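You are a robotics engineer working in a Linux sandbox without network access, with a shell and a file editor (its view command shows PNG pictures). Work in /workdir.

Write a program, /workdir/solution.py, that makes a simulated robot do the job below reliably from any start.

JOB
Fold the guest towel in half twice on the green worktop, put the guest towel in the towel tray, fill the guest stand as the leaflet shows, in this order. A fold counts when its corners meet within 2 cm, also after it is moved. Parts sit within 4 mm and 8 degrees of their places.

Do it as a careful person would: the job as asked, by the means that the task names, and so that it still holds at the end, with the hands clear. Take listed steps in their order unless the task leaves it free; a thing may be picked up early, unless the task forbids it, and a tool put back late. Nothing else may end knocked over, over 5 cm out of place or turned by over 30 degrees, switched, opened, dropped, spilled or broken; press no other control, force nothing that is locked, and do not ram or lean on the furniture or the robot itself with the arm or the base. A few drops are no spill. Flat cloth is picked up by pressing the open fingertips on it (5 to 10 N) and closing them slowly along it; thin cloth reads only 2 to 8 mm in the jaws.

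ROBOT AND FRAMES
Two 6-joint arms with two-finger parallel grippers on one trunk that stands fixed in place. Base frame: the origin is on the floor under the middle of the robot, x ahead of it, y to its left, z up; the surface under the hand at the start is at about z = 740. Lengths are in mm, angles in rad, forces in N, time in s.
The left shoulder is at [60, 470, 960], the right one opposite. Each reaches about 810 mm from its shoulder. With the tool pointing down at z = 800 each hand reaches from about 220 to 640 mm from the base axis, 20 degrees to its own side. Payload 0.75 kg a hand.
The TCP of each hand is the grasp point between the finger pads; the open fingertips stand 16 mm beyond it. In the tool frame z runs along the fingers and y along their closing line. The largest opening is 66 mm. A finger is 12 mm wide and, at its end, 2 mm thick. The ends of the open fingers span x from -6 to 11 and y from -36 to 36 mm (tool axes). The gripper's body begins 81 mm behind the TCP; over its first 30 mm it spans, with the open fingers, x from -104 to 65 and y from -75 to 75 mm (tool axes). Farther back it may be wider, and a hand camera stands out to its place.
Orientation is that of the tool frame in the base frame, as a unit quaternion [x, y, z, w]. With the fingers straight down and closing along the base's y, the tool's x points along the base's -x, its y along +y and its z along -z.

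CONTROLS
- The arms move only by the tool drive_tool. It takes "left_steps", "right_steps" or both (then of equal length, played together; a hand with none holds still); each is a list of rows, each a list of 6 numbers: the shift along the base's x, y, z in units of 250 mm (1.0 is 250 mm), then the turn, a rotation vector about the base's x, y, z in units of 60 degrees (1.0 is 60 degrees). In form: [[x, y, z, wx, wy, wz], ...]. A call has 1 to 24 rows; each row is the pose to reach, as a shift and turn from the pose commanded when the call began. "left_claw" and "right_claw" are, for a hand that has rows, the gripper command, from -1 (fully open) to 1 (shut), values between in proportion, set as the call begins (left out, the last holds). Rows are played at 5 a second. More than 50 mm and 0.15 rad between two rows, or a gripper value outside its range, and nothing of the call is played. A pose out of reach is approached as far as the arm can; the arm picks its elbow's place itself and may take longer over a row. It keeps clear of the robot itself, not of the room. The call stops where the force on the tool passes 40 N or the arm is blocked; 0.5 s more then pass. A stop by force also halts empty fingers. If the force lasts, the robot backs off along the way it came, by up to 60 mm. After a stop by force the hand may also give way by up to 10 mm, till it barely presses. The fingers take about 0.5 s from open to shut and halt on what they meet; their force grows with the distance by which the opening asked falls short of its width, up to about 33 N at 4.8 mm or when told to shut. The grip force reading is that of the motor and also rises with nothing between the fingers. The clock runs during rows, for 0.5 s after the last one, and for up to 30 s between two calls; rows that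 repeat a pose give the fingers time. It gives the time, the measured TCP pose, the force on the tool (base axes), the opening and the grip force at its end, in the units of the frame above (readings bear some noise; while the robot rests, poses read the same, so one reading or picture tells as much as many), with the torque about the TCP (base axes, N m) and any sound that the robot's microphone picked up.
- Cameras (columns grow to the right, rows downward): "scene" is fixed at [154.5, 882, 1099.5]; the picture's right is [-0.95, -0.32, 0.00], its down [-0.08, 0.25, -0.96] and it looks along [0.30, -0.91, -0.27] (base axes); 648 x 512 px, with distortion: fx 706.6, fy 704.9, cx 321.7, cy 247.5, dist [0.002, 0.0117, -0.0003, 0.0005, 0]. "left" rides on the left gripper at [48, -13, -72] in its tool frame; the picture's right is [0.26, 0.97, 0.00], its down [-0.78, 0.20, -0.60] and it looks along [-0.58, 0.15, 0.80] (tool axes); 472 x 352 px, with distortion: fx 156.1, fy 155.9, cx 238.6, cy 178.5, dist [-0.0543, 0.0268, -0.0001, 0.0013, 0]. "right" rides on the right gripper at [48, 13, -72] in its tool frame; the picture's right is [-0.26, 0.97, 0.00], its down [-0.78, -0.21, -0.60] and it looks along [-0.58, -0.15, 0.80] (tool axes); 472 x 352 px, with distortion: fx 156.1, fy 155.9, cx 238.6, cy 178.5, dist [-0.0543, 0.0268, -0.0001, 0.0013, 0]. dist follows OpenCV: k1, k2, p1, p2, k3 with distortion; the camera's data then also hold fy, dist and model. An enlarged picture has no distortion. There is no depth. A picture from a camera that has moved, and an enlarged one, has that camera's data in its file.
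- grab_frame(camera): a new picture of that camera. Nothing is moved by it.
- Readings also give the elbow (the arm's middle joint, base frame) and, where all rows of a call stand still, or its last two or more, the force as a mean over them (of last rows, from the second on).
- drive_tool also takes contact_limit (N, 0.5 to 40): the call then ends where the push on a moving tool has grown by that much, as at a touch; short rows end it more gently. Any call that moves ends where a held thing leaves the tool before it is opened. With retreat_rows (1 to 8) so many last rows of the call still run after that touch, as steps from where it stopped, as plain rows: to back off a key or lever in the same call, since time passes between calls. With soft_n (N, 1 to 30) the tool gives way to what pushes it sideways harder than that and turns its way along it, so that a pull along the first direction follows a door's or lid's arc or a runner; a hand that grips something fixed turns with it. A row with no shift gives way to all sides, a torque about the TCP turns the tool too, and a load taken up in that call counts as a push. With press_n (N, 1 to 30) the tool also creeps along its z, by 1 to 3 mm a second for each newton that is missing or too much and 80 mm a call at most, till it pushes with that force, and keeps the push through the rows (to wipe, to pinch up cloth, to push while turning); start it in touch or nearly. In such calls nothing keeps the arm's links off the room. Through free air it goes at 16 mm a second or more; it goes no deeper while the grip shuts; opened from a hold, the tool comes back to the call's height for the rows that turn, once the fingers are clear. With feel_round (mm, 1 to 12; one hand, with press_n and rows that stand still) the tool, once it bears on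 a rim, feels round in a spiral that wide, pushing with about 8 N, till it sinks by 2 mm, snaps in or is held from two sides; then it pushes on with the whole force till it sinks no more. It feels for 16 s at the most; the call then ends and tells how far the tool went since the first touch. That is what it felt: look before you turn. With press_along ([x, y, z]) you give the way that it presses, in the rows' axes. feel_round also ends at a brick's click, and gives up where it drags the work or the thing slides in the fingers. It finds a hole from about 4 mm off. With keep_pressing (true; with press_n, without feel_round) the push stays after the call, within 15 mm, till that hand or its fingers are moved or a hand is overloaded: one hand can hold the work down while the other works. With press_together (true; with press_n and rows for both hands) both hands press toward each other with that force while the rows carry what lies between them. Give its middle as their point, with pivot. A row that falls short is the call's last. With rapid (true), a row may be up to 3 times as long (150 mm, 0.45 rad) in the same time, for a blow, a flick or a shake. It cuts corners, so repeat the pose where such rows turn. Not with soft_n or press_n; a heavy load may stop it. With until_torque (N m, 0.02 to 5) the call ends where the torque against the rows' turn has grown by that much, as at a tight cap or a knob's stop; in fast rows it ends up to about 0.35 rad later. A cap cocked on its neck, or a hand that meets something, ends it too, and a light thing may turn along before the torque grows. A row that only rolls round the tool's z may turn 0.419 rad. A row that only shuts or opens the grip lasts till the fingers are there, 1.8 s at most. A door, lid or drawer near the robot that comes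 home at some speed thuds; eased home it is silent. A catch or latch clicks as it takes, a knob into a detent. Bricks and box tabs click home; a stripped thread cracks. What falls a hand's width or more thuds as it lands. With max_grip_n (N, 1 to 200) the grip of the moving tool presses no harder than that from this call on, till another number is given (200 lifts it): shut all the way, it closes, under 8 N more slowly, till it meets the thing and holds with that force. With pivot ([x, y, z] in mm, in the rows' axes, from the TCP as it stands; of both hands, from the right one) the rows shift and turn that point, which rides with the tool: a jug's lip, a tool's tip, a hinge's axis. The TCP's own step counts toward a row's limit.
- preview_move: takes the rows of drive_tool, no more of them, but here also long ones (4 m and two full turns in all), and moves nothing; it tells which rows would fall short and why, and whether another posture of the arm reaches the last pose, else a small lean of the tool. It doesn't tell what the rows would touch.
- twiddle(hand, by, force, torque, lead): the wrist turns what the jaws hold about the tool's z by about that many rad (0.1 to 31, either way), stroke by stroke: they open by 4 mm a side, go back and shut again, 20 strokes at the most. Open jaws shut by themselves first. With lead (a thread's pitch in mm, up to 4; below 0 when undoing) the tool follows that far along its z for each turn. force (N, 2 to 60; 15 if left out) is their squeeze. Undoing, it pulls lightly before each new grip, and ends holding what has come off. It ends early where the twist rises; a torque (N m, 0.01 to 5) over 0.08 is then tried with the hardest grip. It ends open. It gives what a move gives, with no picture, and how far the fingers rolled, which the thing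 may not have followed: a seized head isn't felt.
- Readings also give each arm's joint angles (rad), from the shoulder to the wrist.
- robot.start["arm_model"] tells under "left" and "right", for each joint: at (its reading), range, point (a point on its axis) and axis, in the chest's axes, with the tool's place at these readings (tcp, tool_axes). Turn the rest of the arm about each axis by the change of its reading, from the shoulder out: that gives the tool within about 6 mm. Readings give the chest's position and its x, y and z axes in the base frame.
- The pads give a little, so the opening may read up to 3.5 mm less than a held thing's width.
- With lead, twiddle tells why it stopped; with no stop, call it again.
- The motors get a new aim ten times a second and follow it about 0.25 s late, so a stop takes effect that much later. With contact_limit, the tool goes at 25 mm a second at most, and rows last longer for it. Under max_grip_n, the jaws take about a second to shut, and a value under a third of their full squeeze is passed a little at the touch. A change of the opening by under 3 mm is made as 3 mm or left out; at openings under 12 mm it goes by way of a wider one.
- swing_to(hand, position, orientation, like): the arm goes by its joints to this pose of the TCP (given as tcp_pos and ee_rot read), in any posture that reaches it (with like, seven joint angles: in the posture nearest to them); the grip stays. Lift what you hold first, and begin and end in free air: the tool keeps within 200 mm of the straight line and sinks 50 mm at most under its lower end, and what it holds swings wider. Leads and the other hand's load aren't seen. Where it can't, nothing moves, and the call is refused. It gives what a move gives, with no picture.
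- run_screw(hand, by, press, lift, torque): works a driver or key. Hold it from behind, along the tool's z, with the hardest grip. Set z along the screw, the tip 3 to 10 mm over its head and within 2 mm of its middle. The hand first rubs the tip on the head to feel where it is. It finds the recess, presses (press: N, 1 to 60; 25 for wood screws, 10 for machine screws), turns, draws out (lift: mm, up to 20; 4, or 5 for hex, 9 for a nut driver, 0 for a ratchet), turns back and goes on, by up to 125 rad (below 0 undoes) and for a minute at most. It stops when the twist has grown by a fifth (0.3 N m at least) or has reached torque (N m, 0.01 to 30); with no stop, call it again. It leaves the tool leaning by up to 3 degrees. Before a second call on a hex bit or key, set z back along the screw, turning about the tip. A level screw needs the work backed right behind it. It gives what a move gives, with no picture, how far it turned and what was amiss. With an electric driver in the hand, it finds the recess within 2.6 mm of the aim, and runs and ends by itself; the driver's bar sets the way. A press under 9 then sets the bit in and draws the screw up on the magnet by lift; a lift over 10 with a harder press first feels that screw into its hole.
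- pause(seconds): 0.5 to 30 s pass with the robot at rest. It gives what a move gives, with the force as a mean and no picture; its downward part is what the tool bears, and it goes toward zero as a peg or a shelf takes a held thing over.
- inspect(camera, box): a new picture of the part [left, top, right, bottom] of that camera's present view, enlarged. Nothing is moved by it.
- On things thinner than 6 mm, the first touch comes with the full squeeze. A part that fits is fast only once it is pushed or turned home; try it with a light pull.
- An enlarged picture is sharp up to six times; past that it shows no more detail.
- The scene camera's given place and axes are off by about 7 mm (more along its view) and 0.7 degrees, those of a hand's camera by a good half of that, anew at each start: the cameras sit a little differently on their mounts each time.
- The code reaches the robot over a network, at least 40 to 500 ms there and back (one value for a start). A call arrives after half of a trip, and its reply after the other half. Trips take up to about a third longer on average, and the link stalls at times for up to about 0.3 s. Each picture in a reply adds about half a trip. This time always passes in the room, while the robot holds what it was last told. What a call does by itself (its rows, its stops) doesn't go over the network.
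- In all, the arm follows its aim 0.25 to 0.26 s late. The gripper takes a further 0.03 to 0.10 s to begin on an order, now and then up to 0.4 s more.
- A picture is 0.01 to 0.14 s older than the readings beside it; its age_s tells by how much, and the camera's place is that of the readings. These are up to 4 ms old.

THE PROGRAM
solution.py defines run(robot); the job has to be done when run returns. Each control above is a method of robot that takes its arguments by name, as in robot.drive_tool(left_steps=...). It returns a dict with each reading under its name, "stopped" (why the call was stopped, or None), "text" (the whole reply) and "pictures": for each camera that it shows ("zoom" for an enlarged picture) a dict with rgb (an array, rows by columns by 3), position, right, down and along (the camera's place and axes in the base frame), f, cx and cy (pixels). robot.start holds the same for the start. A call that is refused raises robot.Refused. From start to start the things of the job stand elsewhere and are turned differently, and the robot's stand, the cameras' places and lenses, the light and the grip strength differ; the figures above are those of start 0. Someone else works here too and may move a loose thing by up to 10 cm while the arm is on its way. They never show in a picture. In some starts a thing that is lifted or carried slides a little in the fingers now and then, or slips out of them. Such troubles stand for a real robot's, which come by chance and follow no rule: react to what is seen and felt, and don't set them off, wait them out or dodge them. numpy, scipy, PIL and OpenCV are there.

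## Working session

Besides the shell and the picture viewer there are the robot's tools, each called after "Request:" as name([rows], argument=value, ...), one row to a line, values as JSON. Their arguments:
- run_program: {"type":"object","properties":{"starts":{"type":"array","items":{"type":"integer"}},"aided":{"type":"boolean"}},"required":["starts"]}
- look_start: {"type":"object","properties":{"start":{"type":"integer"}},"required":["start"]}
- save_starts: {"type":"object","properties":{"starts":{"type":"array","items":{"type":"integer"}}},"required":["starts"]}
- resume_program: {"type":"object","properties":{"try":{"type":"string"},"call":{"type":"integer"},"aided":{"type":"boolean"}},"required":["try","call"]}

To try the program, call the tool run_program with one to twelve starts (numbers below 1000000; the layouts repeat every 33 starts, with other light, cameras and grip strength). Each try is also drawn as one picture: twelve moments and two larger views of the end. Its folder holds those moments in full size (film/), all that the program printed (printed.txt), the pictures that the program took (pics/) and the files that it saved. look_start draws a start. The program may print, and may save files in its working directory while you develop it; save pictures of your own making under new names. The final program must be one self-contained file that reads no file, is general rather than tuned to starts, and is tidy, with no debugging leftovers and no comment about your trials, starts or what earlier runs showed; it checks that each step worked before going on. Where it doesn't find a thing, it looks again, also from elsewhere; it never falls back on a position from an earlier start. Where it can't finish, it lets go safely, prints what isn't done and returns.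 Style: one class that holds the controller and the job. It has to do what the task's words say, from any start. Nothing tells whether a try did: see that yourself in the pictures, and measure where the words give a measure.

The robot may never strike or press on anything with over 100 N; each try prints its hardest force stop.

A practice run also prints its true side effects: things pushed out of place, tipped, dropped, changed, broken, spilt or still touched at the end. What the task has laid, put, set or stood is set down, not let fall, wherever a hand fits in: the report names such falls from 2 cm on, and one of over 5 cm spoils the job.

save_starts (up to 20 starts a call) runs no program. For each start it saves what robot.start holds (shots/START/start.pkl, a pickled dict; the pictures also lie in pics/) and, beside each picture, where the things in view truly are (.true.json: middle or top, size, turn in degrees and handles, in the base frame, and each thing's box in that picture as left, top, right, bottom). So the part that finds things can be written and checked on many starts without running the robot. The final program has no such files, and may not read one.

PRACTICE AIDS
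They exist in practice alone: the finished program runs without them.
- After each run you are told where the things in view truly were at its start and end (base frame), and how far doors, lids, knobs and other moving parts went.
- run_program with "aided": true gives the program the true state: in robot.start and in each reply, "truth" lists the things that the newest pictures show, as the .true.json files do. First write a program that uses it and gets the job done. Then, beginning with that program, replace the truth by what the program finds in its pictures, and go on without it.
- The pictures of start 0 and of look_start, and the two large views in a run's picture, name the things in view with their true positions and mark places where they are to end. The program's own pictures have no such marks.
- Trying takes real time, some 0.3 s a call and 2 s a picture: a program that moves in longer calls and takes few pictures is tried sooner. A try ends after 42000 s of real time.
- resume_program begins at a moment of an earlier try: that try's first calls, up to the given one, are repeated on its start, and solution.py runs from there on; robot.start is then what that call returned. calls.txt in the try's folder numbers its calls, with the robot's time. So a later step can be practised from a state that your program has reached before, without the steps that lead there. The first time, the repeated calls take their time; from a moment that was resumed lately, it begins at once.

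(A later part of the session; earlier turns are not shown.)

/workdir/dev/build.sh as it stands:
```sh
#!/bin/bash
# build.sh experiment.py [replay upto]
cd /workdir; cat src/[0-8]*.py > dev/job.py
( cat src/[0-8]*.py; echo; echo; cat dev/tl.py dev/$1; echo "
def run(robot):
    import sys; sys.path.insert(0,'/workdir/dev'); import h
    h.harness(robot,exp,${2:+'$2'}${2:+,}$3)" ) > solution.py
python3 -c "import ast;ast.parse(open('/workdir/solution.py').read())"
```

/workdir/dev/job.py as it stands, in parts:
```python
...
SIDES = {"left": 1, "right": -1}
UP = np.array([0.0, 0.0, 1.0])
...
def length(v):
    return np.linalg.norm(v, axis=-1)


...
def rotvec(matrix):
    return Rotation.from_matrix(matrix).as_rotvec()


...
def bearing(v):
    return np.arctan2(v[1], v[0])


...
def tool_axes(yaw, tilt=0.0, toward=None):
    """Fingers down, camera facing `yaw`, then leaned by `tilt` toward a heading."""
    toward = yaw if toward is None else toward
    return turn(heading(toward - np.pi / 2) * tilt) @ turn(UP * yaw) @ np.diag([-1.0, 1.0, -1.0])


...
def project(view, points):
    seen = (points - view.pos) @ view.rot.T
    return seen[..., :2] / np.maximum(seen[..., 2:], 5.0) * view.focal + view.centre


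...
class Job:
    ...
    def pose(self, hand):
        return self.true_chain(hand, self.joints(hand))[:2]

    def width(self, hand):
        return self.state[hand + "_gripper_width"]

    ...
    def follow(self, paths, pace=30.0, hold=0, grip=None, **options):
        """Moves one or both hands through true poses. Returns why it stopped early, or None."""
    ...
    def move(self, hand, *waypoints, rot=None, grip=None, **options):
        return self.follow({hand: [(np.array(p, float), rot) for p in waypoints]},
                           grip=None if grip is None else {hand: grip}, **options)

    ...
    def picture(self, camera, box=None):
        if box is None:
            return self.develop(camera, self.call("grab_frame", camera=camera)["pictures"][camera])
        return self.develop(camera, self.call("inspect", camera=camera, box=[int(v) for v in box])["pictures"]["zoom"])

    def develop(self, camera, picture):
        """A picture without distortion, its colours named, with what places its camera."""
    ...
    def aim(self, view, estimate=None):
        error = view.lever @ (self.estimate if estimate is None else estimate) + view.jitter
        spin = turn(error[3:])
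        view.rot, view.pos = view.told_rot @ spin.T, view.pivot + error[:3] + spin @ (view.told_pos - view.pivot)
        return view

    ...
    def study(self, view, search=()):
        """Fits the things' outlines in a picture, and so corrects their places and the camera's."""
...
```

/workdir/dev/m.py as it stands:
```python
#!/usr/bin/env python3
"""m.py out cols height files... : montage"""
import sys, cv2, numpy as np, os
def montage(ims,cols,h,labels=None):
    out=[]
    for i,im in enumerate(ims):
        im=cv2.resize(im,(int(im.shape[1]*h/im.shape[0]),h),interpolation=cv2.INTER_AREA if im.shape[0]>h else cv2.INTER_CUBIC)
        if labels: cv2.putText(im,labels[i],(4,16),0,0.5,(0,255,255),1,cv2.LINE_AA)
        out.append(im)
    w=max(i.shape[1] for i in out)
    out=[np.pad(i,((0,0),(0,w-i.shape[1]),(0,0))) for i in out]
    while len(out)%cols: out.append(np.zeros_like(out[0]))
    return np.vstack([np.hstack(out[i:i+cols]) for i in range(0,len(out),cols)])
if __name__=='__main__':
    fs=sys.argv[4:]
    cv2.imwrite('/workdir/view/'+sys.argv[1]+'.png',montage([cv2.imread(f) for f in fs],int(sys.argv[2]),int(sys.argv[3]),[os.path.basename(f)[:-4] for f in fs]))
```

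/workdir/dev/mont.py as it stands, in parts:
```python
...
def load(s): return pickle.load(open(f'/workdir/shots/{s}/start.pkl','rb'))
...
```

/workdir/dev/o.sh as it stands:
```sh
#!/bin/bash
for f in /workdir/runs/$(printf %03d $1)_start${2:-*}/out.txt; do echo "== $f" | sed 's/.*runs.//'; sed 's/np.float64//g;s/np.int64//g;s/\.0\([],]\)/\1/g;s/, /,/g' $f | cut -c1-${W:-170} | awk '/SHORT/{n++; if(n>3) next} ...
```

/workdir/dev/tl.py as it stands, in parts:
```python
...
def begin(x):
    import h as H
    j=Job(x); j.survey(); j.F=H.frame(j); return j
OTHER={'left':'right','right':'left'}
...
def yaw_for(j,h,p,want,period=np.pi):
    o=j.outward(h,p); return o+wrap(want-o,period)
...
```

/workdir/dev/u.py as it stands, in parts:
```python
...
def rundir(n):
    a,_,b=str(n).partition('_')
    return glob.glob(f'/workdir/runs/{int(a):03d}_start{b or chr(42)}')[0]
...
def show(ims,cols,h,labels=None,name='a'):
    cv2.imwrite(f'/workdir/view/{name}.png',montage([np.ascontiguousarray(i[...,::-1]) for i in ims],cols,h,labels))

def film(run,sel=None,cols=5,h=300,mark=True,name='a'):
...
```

Request:
resume_program(try="022_start14", call=137, aided=true)

```text
start 14: the program ran to its end; ended at 266 s after 28 calls; force stops 0; side effects: none; picture: runs/024_start14/film.png
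truly, at the start (base frame, mm): guest towel middle [505.0, -153.0, 764.0], its own corners [[419.0, -134.0, 743.0], [492.0, -215.0, 743.0], [624.0, -237.0, 743.0], [432.0, -121.0, 789.0]], 23% lying open; green worktop top [624.0, -47.0, 740.0], turned -94.0 degrees; towel tray top [473.0, -384.0, 744.0], turned -85.0 degrees; cotton pot middle [448.0, 397.0, 761.0], turned 57.0 degrees; guest tumbler middle [327.0, 248.0, 776.0], turned 176.0 degrees; wrapped guest soap middle [587.0, 59.0, 754.0], turned -108.0 degrees; blue miniature middle [494.0, 144.0, 777.0], turned -106.0 degrees; yellow miniature middle [327.0, 153.0, 777.0], turned -177.0 degrees; red miniature middle [327.0, 425.0, 777.0], turned 93.0 degrees; purple miniature middle [408.0, 302.0, 777.0], turned 169.0 degrees; pot lid middle [420.0, 128.0, 747.0], turned -172.0 degrees; tumbler cover middle [427.0, 223.0, 747.0], turned -85.0 degrees; guest stand middle [587.0, 301.0, 751.0], turned -94.0 degrees; towel tray middle [473.0, -384.0, 752.0], turned -85.0 degrees
truly, at the end (base frame, mm): guest towel middle [468.0, -353.0, 770.0], its own corners [[548.0, -301.0, 769.0], [546.0, -329.0, 747.0], [545.0, -323.0, 752.0], [549.0, -286.0, 751.0]], 19% lying open; green worktop top [624.0, -47.0, 740.0], turned -94.0 degrees; cotton pot middle [448.0, 397.0, 761.0], turned 57.0 degrees; guest tumbler middle [327.0, 248.0, 776.0], turned 176.0 degrees; wrapped guest soap middle [587.0, 59.0, 754.0], turned -108.0 degrees; blue miniature middle [494.0, 144.0, 777.0], turned -106.0 degrees; yellow miniature middle [327.0, 153.0, 777.0], turned -177.0 degrees; red miniature middle [327.0, 425.0, 777.0], turned 93.0 degrees; purple miniature middle [408.0, 302.0, 777.0], turned 169.0 degrees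; pot lid middle [390.0, 179.0, 747.0], turned 173.0 degrees; tumbler cover middle [427.0, 223.0, 747.0], turned -85.0 degrees; towel tray middle [473.0, -384.0, 752.0], turned -85.0 degrees; guest stand middle [587.0, 301.0, 751.0], turned -94.0 degrees
```

```bash
cd /workdir/dev; W=250 N=11 ./o.sh 23;W=250 N=11 ./o.sh 24; python3 -c "
from u import *
film(['23_14','24_14'],sel=lambda q:q['i']>139,cols=6,h=260,mark=False)"
```

```text
023_start14/out.txt
variant side='open'
    right [([468,-236],(7.8),[116,6],[-5,0,4])]
    right [([322,-213],(4.1),[120,120],[118,-16,31])]
tray [ 469.6 -382.7  740. ] [1.  0.1 0. ]
grip [0.2 0.5 0.3] [2.  1.7 1.3] 11.3
[151 t254 r68] lift [[467,-101,997],[465,-157,954],[468,-148,975],[485,-130,984]] L [300. 229. 939.] 43.9 R [ 416. -105.  971.] 10.1
[153 t258 r87] over [[617,-412,1001],[541,-426,954],[546,-424,972],[578,-443,989]] L [300. 229. 939.] 43.9 R [ 583. -369.  979.] 9.9
[157 t265 r133] down [[410,-439,808],[362,-449,747],[360,-445,759],[367,-458,779]] L [300. 229. 939.] 43.9 R [ 391. -391.  782.] 9.7
[160 t266 r145] open [[363,-440,783],[363,-460,748],[360,-454,758],[363,-460,766]] L [300. 229. 939.] 43.9 R [ 391. -390.  782.] 49.7
[163 t270 r156] done [[359,-445,769],[364,-463,748],[361,-459,755],[364,-464,765]] L [300. 229. 939.] 43.9 R [ 473. -381.  952.] 49.7
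[163 t270 r156] end
024_start14/out.txt
    right [([468,-236],(7.7),[120,6],[-5,0,4])]
    right [([322,-213],(4.1),[120,120],[118,-16,31])]
tray [ 469.6 -382.8  740. ] [1.  0.1 0. ]
grip [ 0.2 -0.9 -1.4] [ 3.9 -0.6  0.3] 9.2
[153 t253 r76] lift [[418,-213,807],[375,-176,752],[394,-204,766],[411,-209,776]] L [300. 229. 939.] 43.9 R [ 418. -124.  911.] 8.3
[156 t259 r109] over [[536,-271,810],[522,-326,757],[522,-315,766],[533,-284,779]] L [300. 229. 939.] 43.9 R [ 462. -300.  921.] 8.3
  SHORT 157 [0.602,0.527] [0.103,0.965] ['right hand out of reach,approached as far as the arm can: row 6 (row 6: joint 6 at its end (1 is at the shoulder); short by 5.0 mm and 0.017 rad)']
[159 t261 r123] down [[538,-299,755],[537,-328,748],[536,-322,754],[538,-286,747]] L [300. 229. 939.] 43.9 R [ 464. -334.  864.] 8.1
[162 t263 r133] open [[545,-302,769],[540,-328,747],[539,-322,751],[544,-285,749]] L [300. 229. 939.] 43.9 R [ 464. -334.  863.] 50.6
[165 t266 r140] done [[544,-301,769],[542,-329,747],[541,-323,752],[545,-286,751]] L [300. 229. 939.] 43.9 R [ 469. -383.  966.] 50.6
[165 t266 r140] end
```

View /workdir/view/a.png

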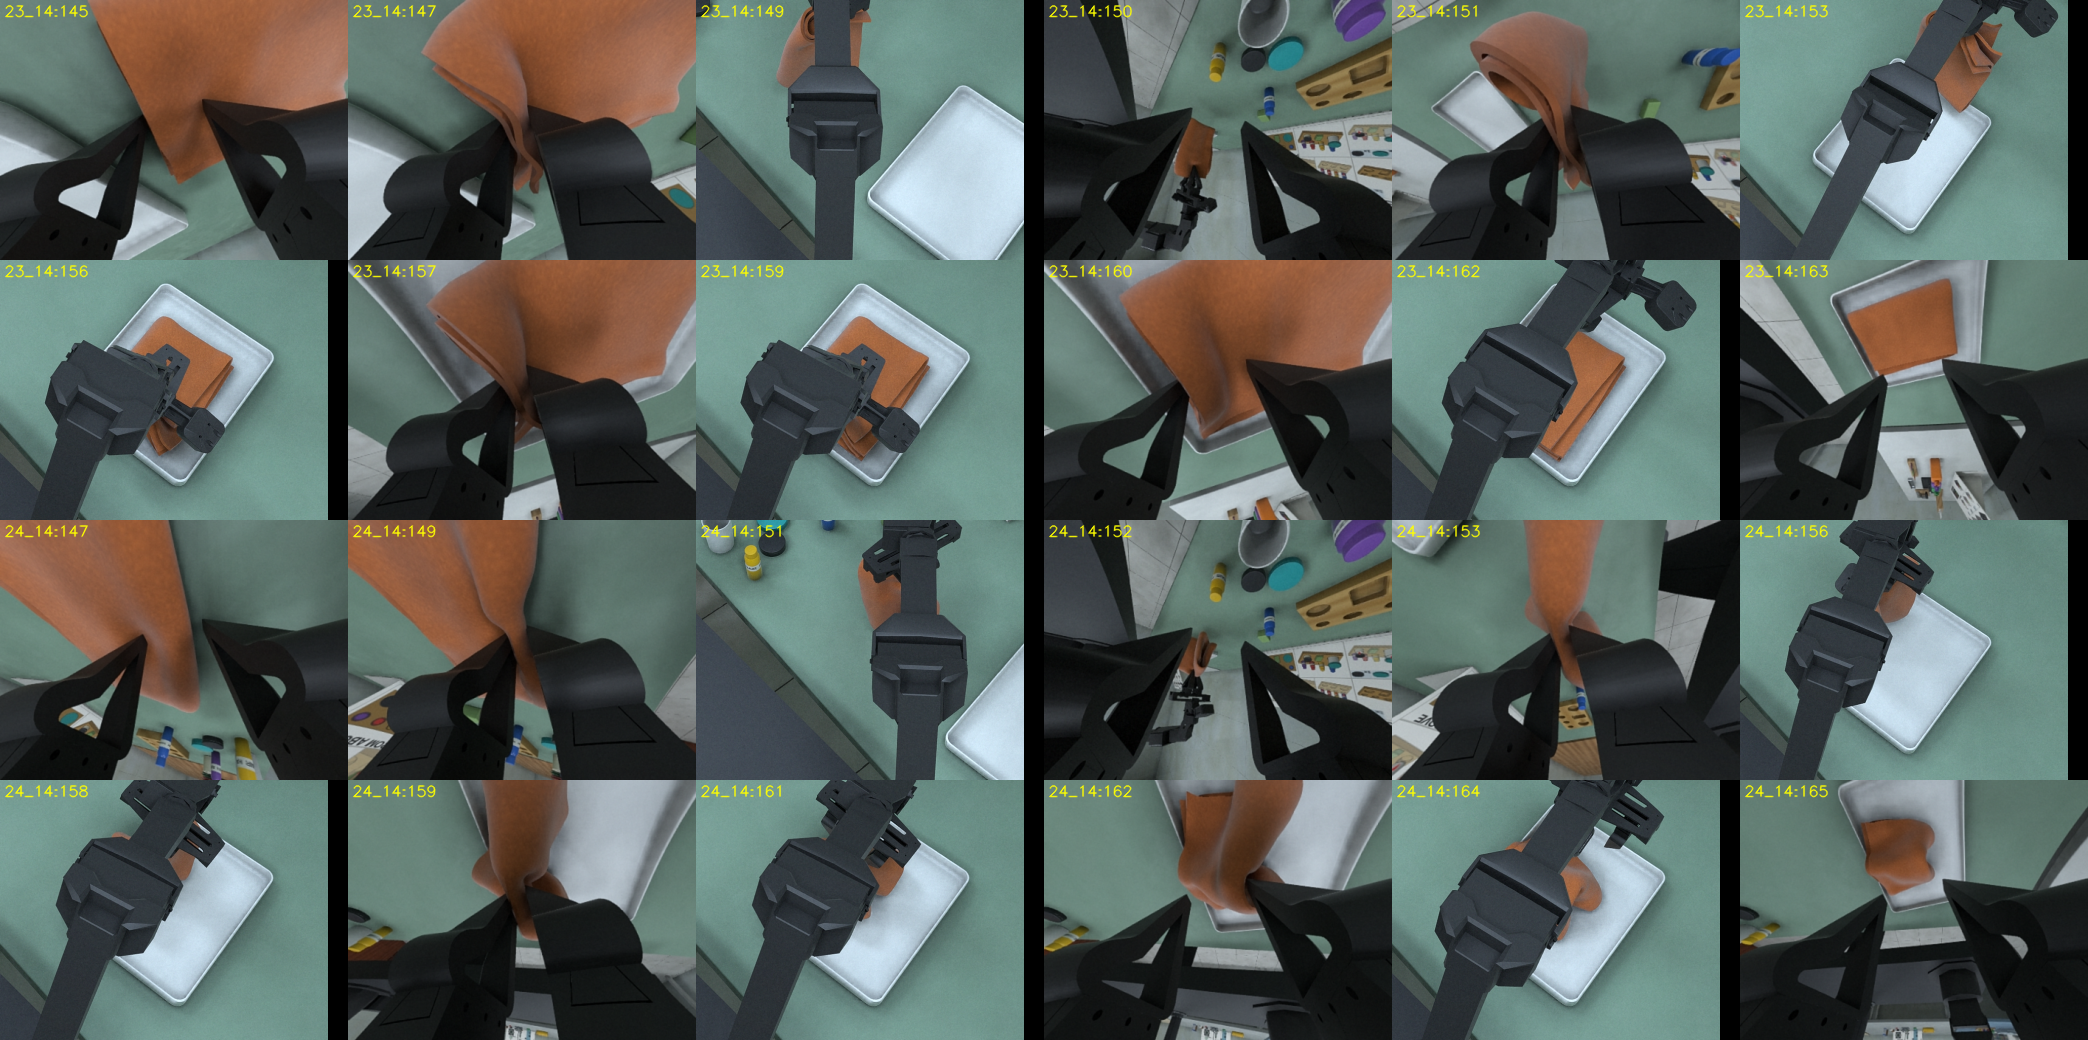

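```bash
cd /workdir/dev; cat > g1.py <<'E'
def exp(x):
    j=begin(x); v=j.picture('scene'); P=np.array([400,0,900.]); a=bearing(P-v.pos); out=[]
    print(v.pos,a)
    h='left' if v.pos[1]<0 else 'right'; g=OTHER[h]
    j.follow({g:[(np.array([250,SIDES[g]*650,900.]),tool_axes(0,0))]},pace=45)
    for yaw,op in ((a,66),(a+np.pi/2,66),(a,26)):
        yaw=yaw_for(j,h,P,yaw); j.move(h,P,rot=tool_axes(yaw,0),grip=op,hold=3); j.study(j.picture(h))
        u=project(j.aim(v),P+UP*100); w=v.focal[0]/length(P-v.pos)*150
        r=x.inspect(camera='scene',box=[int(k) for k in (u[0]-w*1.26,u[1]-w,u[0]+w*1.26,u[1]+w)]); z=j.develop('scene',r['pictures']['zoom'])
        out.append((r['pictures']['zoom']['rgb'],z.pos,z.rot,z.focal,z.centre,j.pose(h),j.width(h)))
    import pickle; pickle.dump(out,open('hand.pkl','wb'))
    for hh in (h,):
      for P,R in [((250,0,780),tool_axes(0,0)),((215,0,780),tool_axes(0,0)),((260,0,780),tool_axes(0,.4)),((300,0,780),tool_axes(0,.6)),((330,0,780),tool_axes(0,.7)),((250,0,1150),tool_axes(.8,.7)),((200,0,1150),tool_axes(.8,.7)),((200,-100,1150),tool_axes(.8,.7)),((230,0,1000),tool_axes(.8,.3)),((260,-470,780),tool_axes(0,0)),((200,-470,780),tool_axes(0,0)),((300,-470,780),tool_axes(0,.4)),((650,-470,780),tool_axes(0,0)),((665,-470,780),tool_axes(0,0))]:
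        P=np.array(P,float); s=1 if hh=='right' else -1; P[1]*=s
        if s<0: R=np.diag([1,-1,1])@R@np.diag([1,-1,1])
        p0=np.array(j.state[hh+'_tcp_pos']); R0=Rotation.from_quat(j.state[hh+'_ee_rot']).as_matrix()
        r=x.preview_move(**{hh+'_steps':[list(np.r_[(P-p0)/250,rotvec(R@R0.T)/np.radians(60)])]}); print(P,(P-200*R[:,2]).round(),r['text'][:200].replace('\n',' '))
    print(j.arms[h].limits)
E
./build.sh g1.py
```

```text
(no output)
```

Request:
run_program(starts=[14], aided=true)

```text
start 14: the program ran to its end; ended at 45 s after 44 calls; force stops 0; side effects: none; picture: runs/025_start14/film.png
truly, at the start (base frame, mm): guest towel middle [505.0, -153.0, 764.0], its own corners [[419.0, -134.0, 743.0], [492.0, -215.0, 743.0], [624.0, -237.0, 743.0], [432.0, -121.0, 789.0]], 23% lying open; green worktop top [624.0, -47.0, 740.0], turned -94.0 degrees; towel tray top [473.0, -384.0, 744.0], turned -85.0 degrees; cotton pot middle [448.0, 397.0, 761.0], turned 57.0 degrees; guest tumbler middle [327.0, 248.0, 776.0], turned 176.0 degrees; wrapped guest soap middle [587.0, 59.0, 754.0], turned -108.0 degrees; blue miniature middle [494.0, 144.0, 777.0], turned -106.0 degrees; yellow miniature middle [327.0, 153.0, 777.0], turned -177.0 degrees; red miniature middle [327.0, 425.0, 777.0], turned 93.0 degrees; purple miniature middle [408.0, 302.0, 777.0], turned 169.0 degrees; pot lid middle [420.0, 128.0, 747.0], turned -172.0 degrees; tumbler cover middle [427.0, 223.0, 747.0], turned -85.0 degrees; guest stand middle [587.0, 301.0, 751.0], turned -94.0 degrees; towel tray middle [473.0, -384.0, 752.0], turned -85.0 degrees
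truly, at the end (base frame, mm): guest towel middle [505.0, -153.0, 764.0], its own corners [[419.0, -134.0, 743.0], [492.0, -215.0, 743.0], [624.0, -237.0, 743.0], [432.0, -121.0, 789.0]], 23% lying open; green worktop top [624.0, -47.0, 740.0], turned -94.0 degrees; towel tray top [473.0, -384.0, 744.0], turned -85.0 degrees; cotton pot middle [448.0, 397.0, 761.0], turned 57.0 degrees; guest tumbler middle [327.0, 248.0, 776.0], turned 176.0 degrees; wrapped guest soap middle [587.0, 59.0, 754.0], turned -108.0 degrees; blue miniature middle [494.0, 144.0, 777.0], turned -106.0 degrees; yellow miniature middle [327.0, 153.0, 777.0], turned -177.0 degrees; red miniature middle [327.0, 425.0, 777.0], turned 93.0 degrees; purple miniature middle [408.0, 302.0, 777.0], turned 169.0 degrees; pot lid middle [420.0, 128.0, 747.0], turned -172.0 degrees; tumbler cover middle [427.0, 223.0, 747.0], turned -85.0 degrees; guest stand middle [587.0, 301.0, 751.0], turned -94.0 degrees; towel tray middle [473.0, -384.0, 752.0], turned -85.0 degrees; purple name tag middle [343.0, -1031.0, 764.0], turned -94.0 degrees; orange refill bottle middle [474.0, -1025.0, 799.0], turned -94.0 degrees
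```

```bash
cd /workdir/dev; W=260 ./o.sh 25; cat > g2.py <<'E'
from u import *
O=pickle.load(open(rundir('25_14')+'/hand.pkl','rb')); ims=[]
for rgb,pos,rot,f,c,(p,R),w in O:
    d=(p-pos)@R; ax=0 if abs(d[1])>abs(d[0]) else 1
    k=2.5; a,z=np.meshgrid(np.arange(-130,130,1/k),np.arange(-230,30,1/k)); P=p+a[...,None]*R[:,ax]+z[...,None]*R[:,2]
    q=(P-pos)@rot.T; uv=(q[...,:2]/q[...,2:]*f+c).astype(np.float32); im=cv2.remap((255*(rgb/255.)**.6).astype(np.uint8),uv,None,cv2.INTER_CUBIC)
    for t in range(-120,130,20): cv2.line(im,(int((t+130)*k),0),(int((t+130)*k),999),(255,255,0) if t else (255,0,0),1) if t%40==0 else 0
    for t in range(-200,30,40): cv2.line(im,(0,int((t+230)*k)),(999,int((t+230)*k)),(255,255,0) if t else (255,0,0),1)
    cv2.putText(im,'xy'[ax]+' w%.0f'%w,(500,630),0,1,(255,0,0),2); ims.append(im); print(unit:=d/np.linalg.norm(d))
show(ims,3,650)
E
python3 g2.py
```

```text
025_start14/out.txt
[-147.6 -613.6 1996.8] 0.8421725185705804
[250.  -0. 780.] [250.  -0. 980.] every row is in reach
[215.  -0. 780.] [215.  -0. 980.] every row is in reach
[260.  -0. 780.] [182.   0. 964.] every row is in reach
[300.  -0. 780.] [187.   0. 945.] every row is in reach
[330.  -0. 780.] [201.   0. 933.] every row is in reach
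[ 250.   -0. 1150.] [ 160.   92. 1303.] every row is in reach
[ 200.   -0. 1150.] [ 110.   92. 1303.] every row is in reach
[ 200.  100. 1150.] [ 110.  192. 1303.] every row is in reach
[ 230.   -0. 1000.] [ 189.   42. 1191.] every row is in reach
[260. 470. 780.] [260. 470. 980.] every row is in reach
[200. 470. 780.] [200. 470. 980.] left hand would fall short: row 1 (row 1: the arm would meet the robot's body; short by 47.0 mm and 0.192 rad; no clear posture reaches the last pose from here; it does with the tool turned by [0,0
[300. 470. 780.] [222. 470. 964.] every row is in reach
[650. 470. 780.] [650. 470. 980.] every row is in reach
[665. 470. 780.] [665. 470. 980.] every row is in reach
[[-3.1  3.1]
 [-1.8  1.2]
 [ 0.   3.1]
 [-3.1  3.1]
 [-1.8  2.2]
 [-3.1  3.1]]
[44 t42 r47] end
[ 0.6  -0.01  0.8 ]
[0.01 0.58 0.81]
[0.6  0.02 0.8 ]
```

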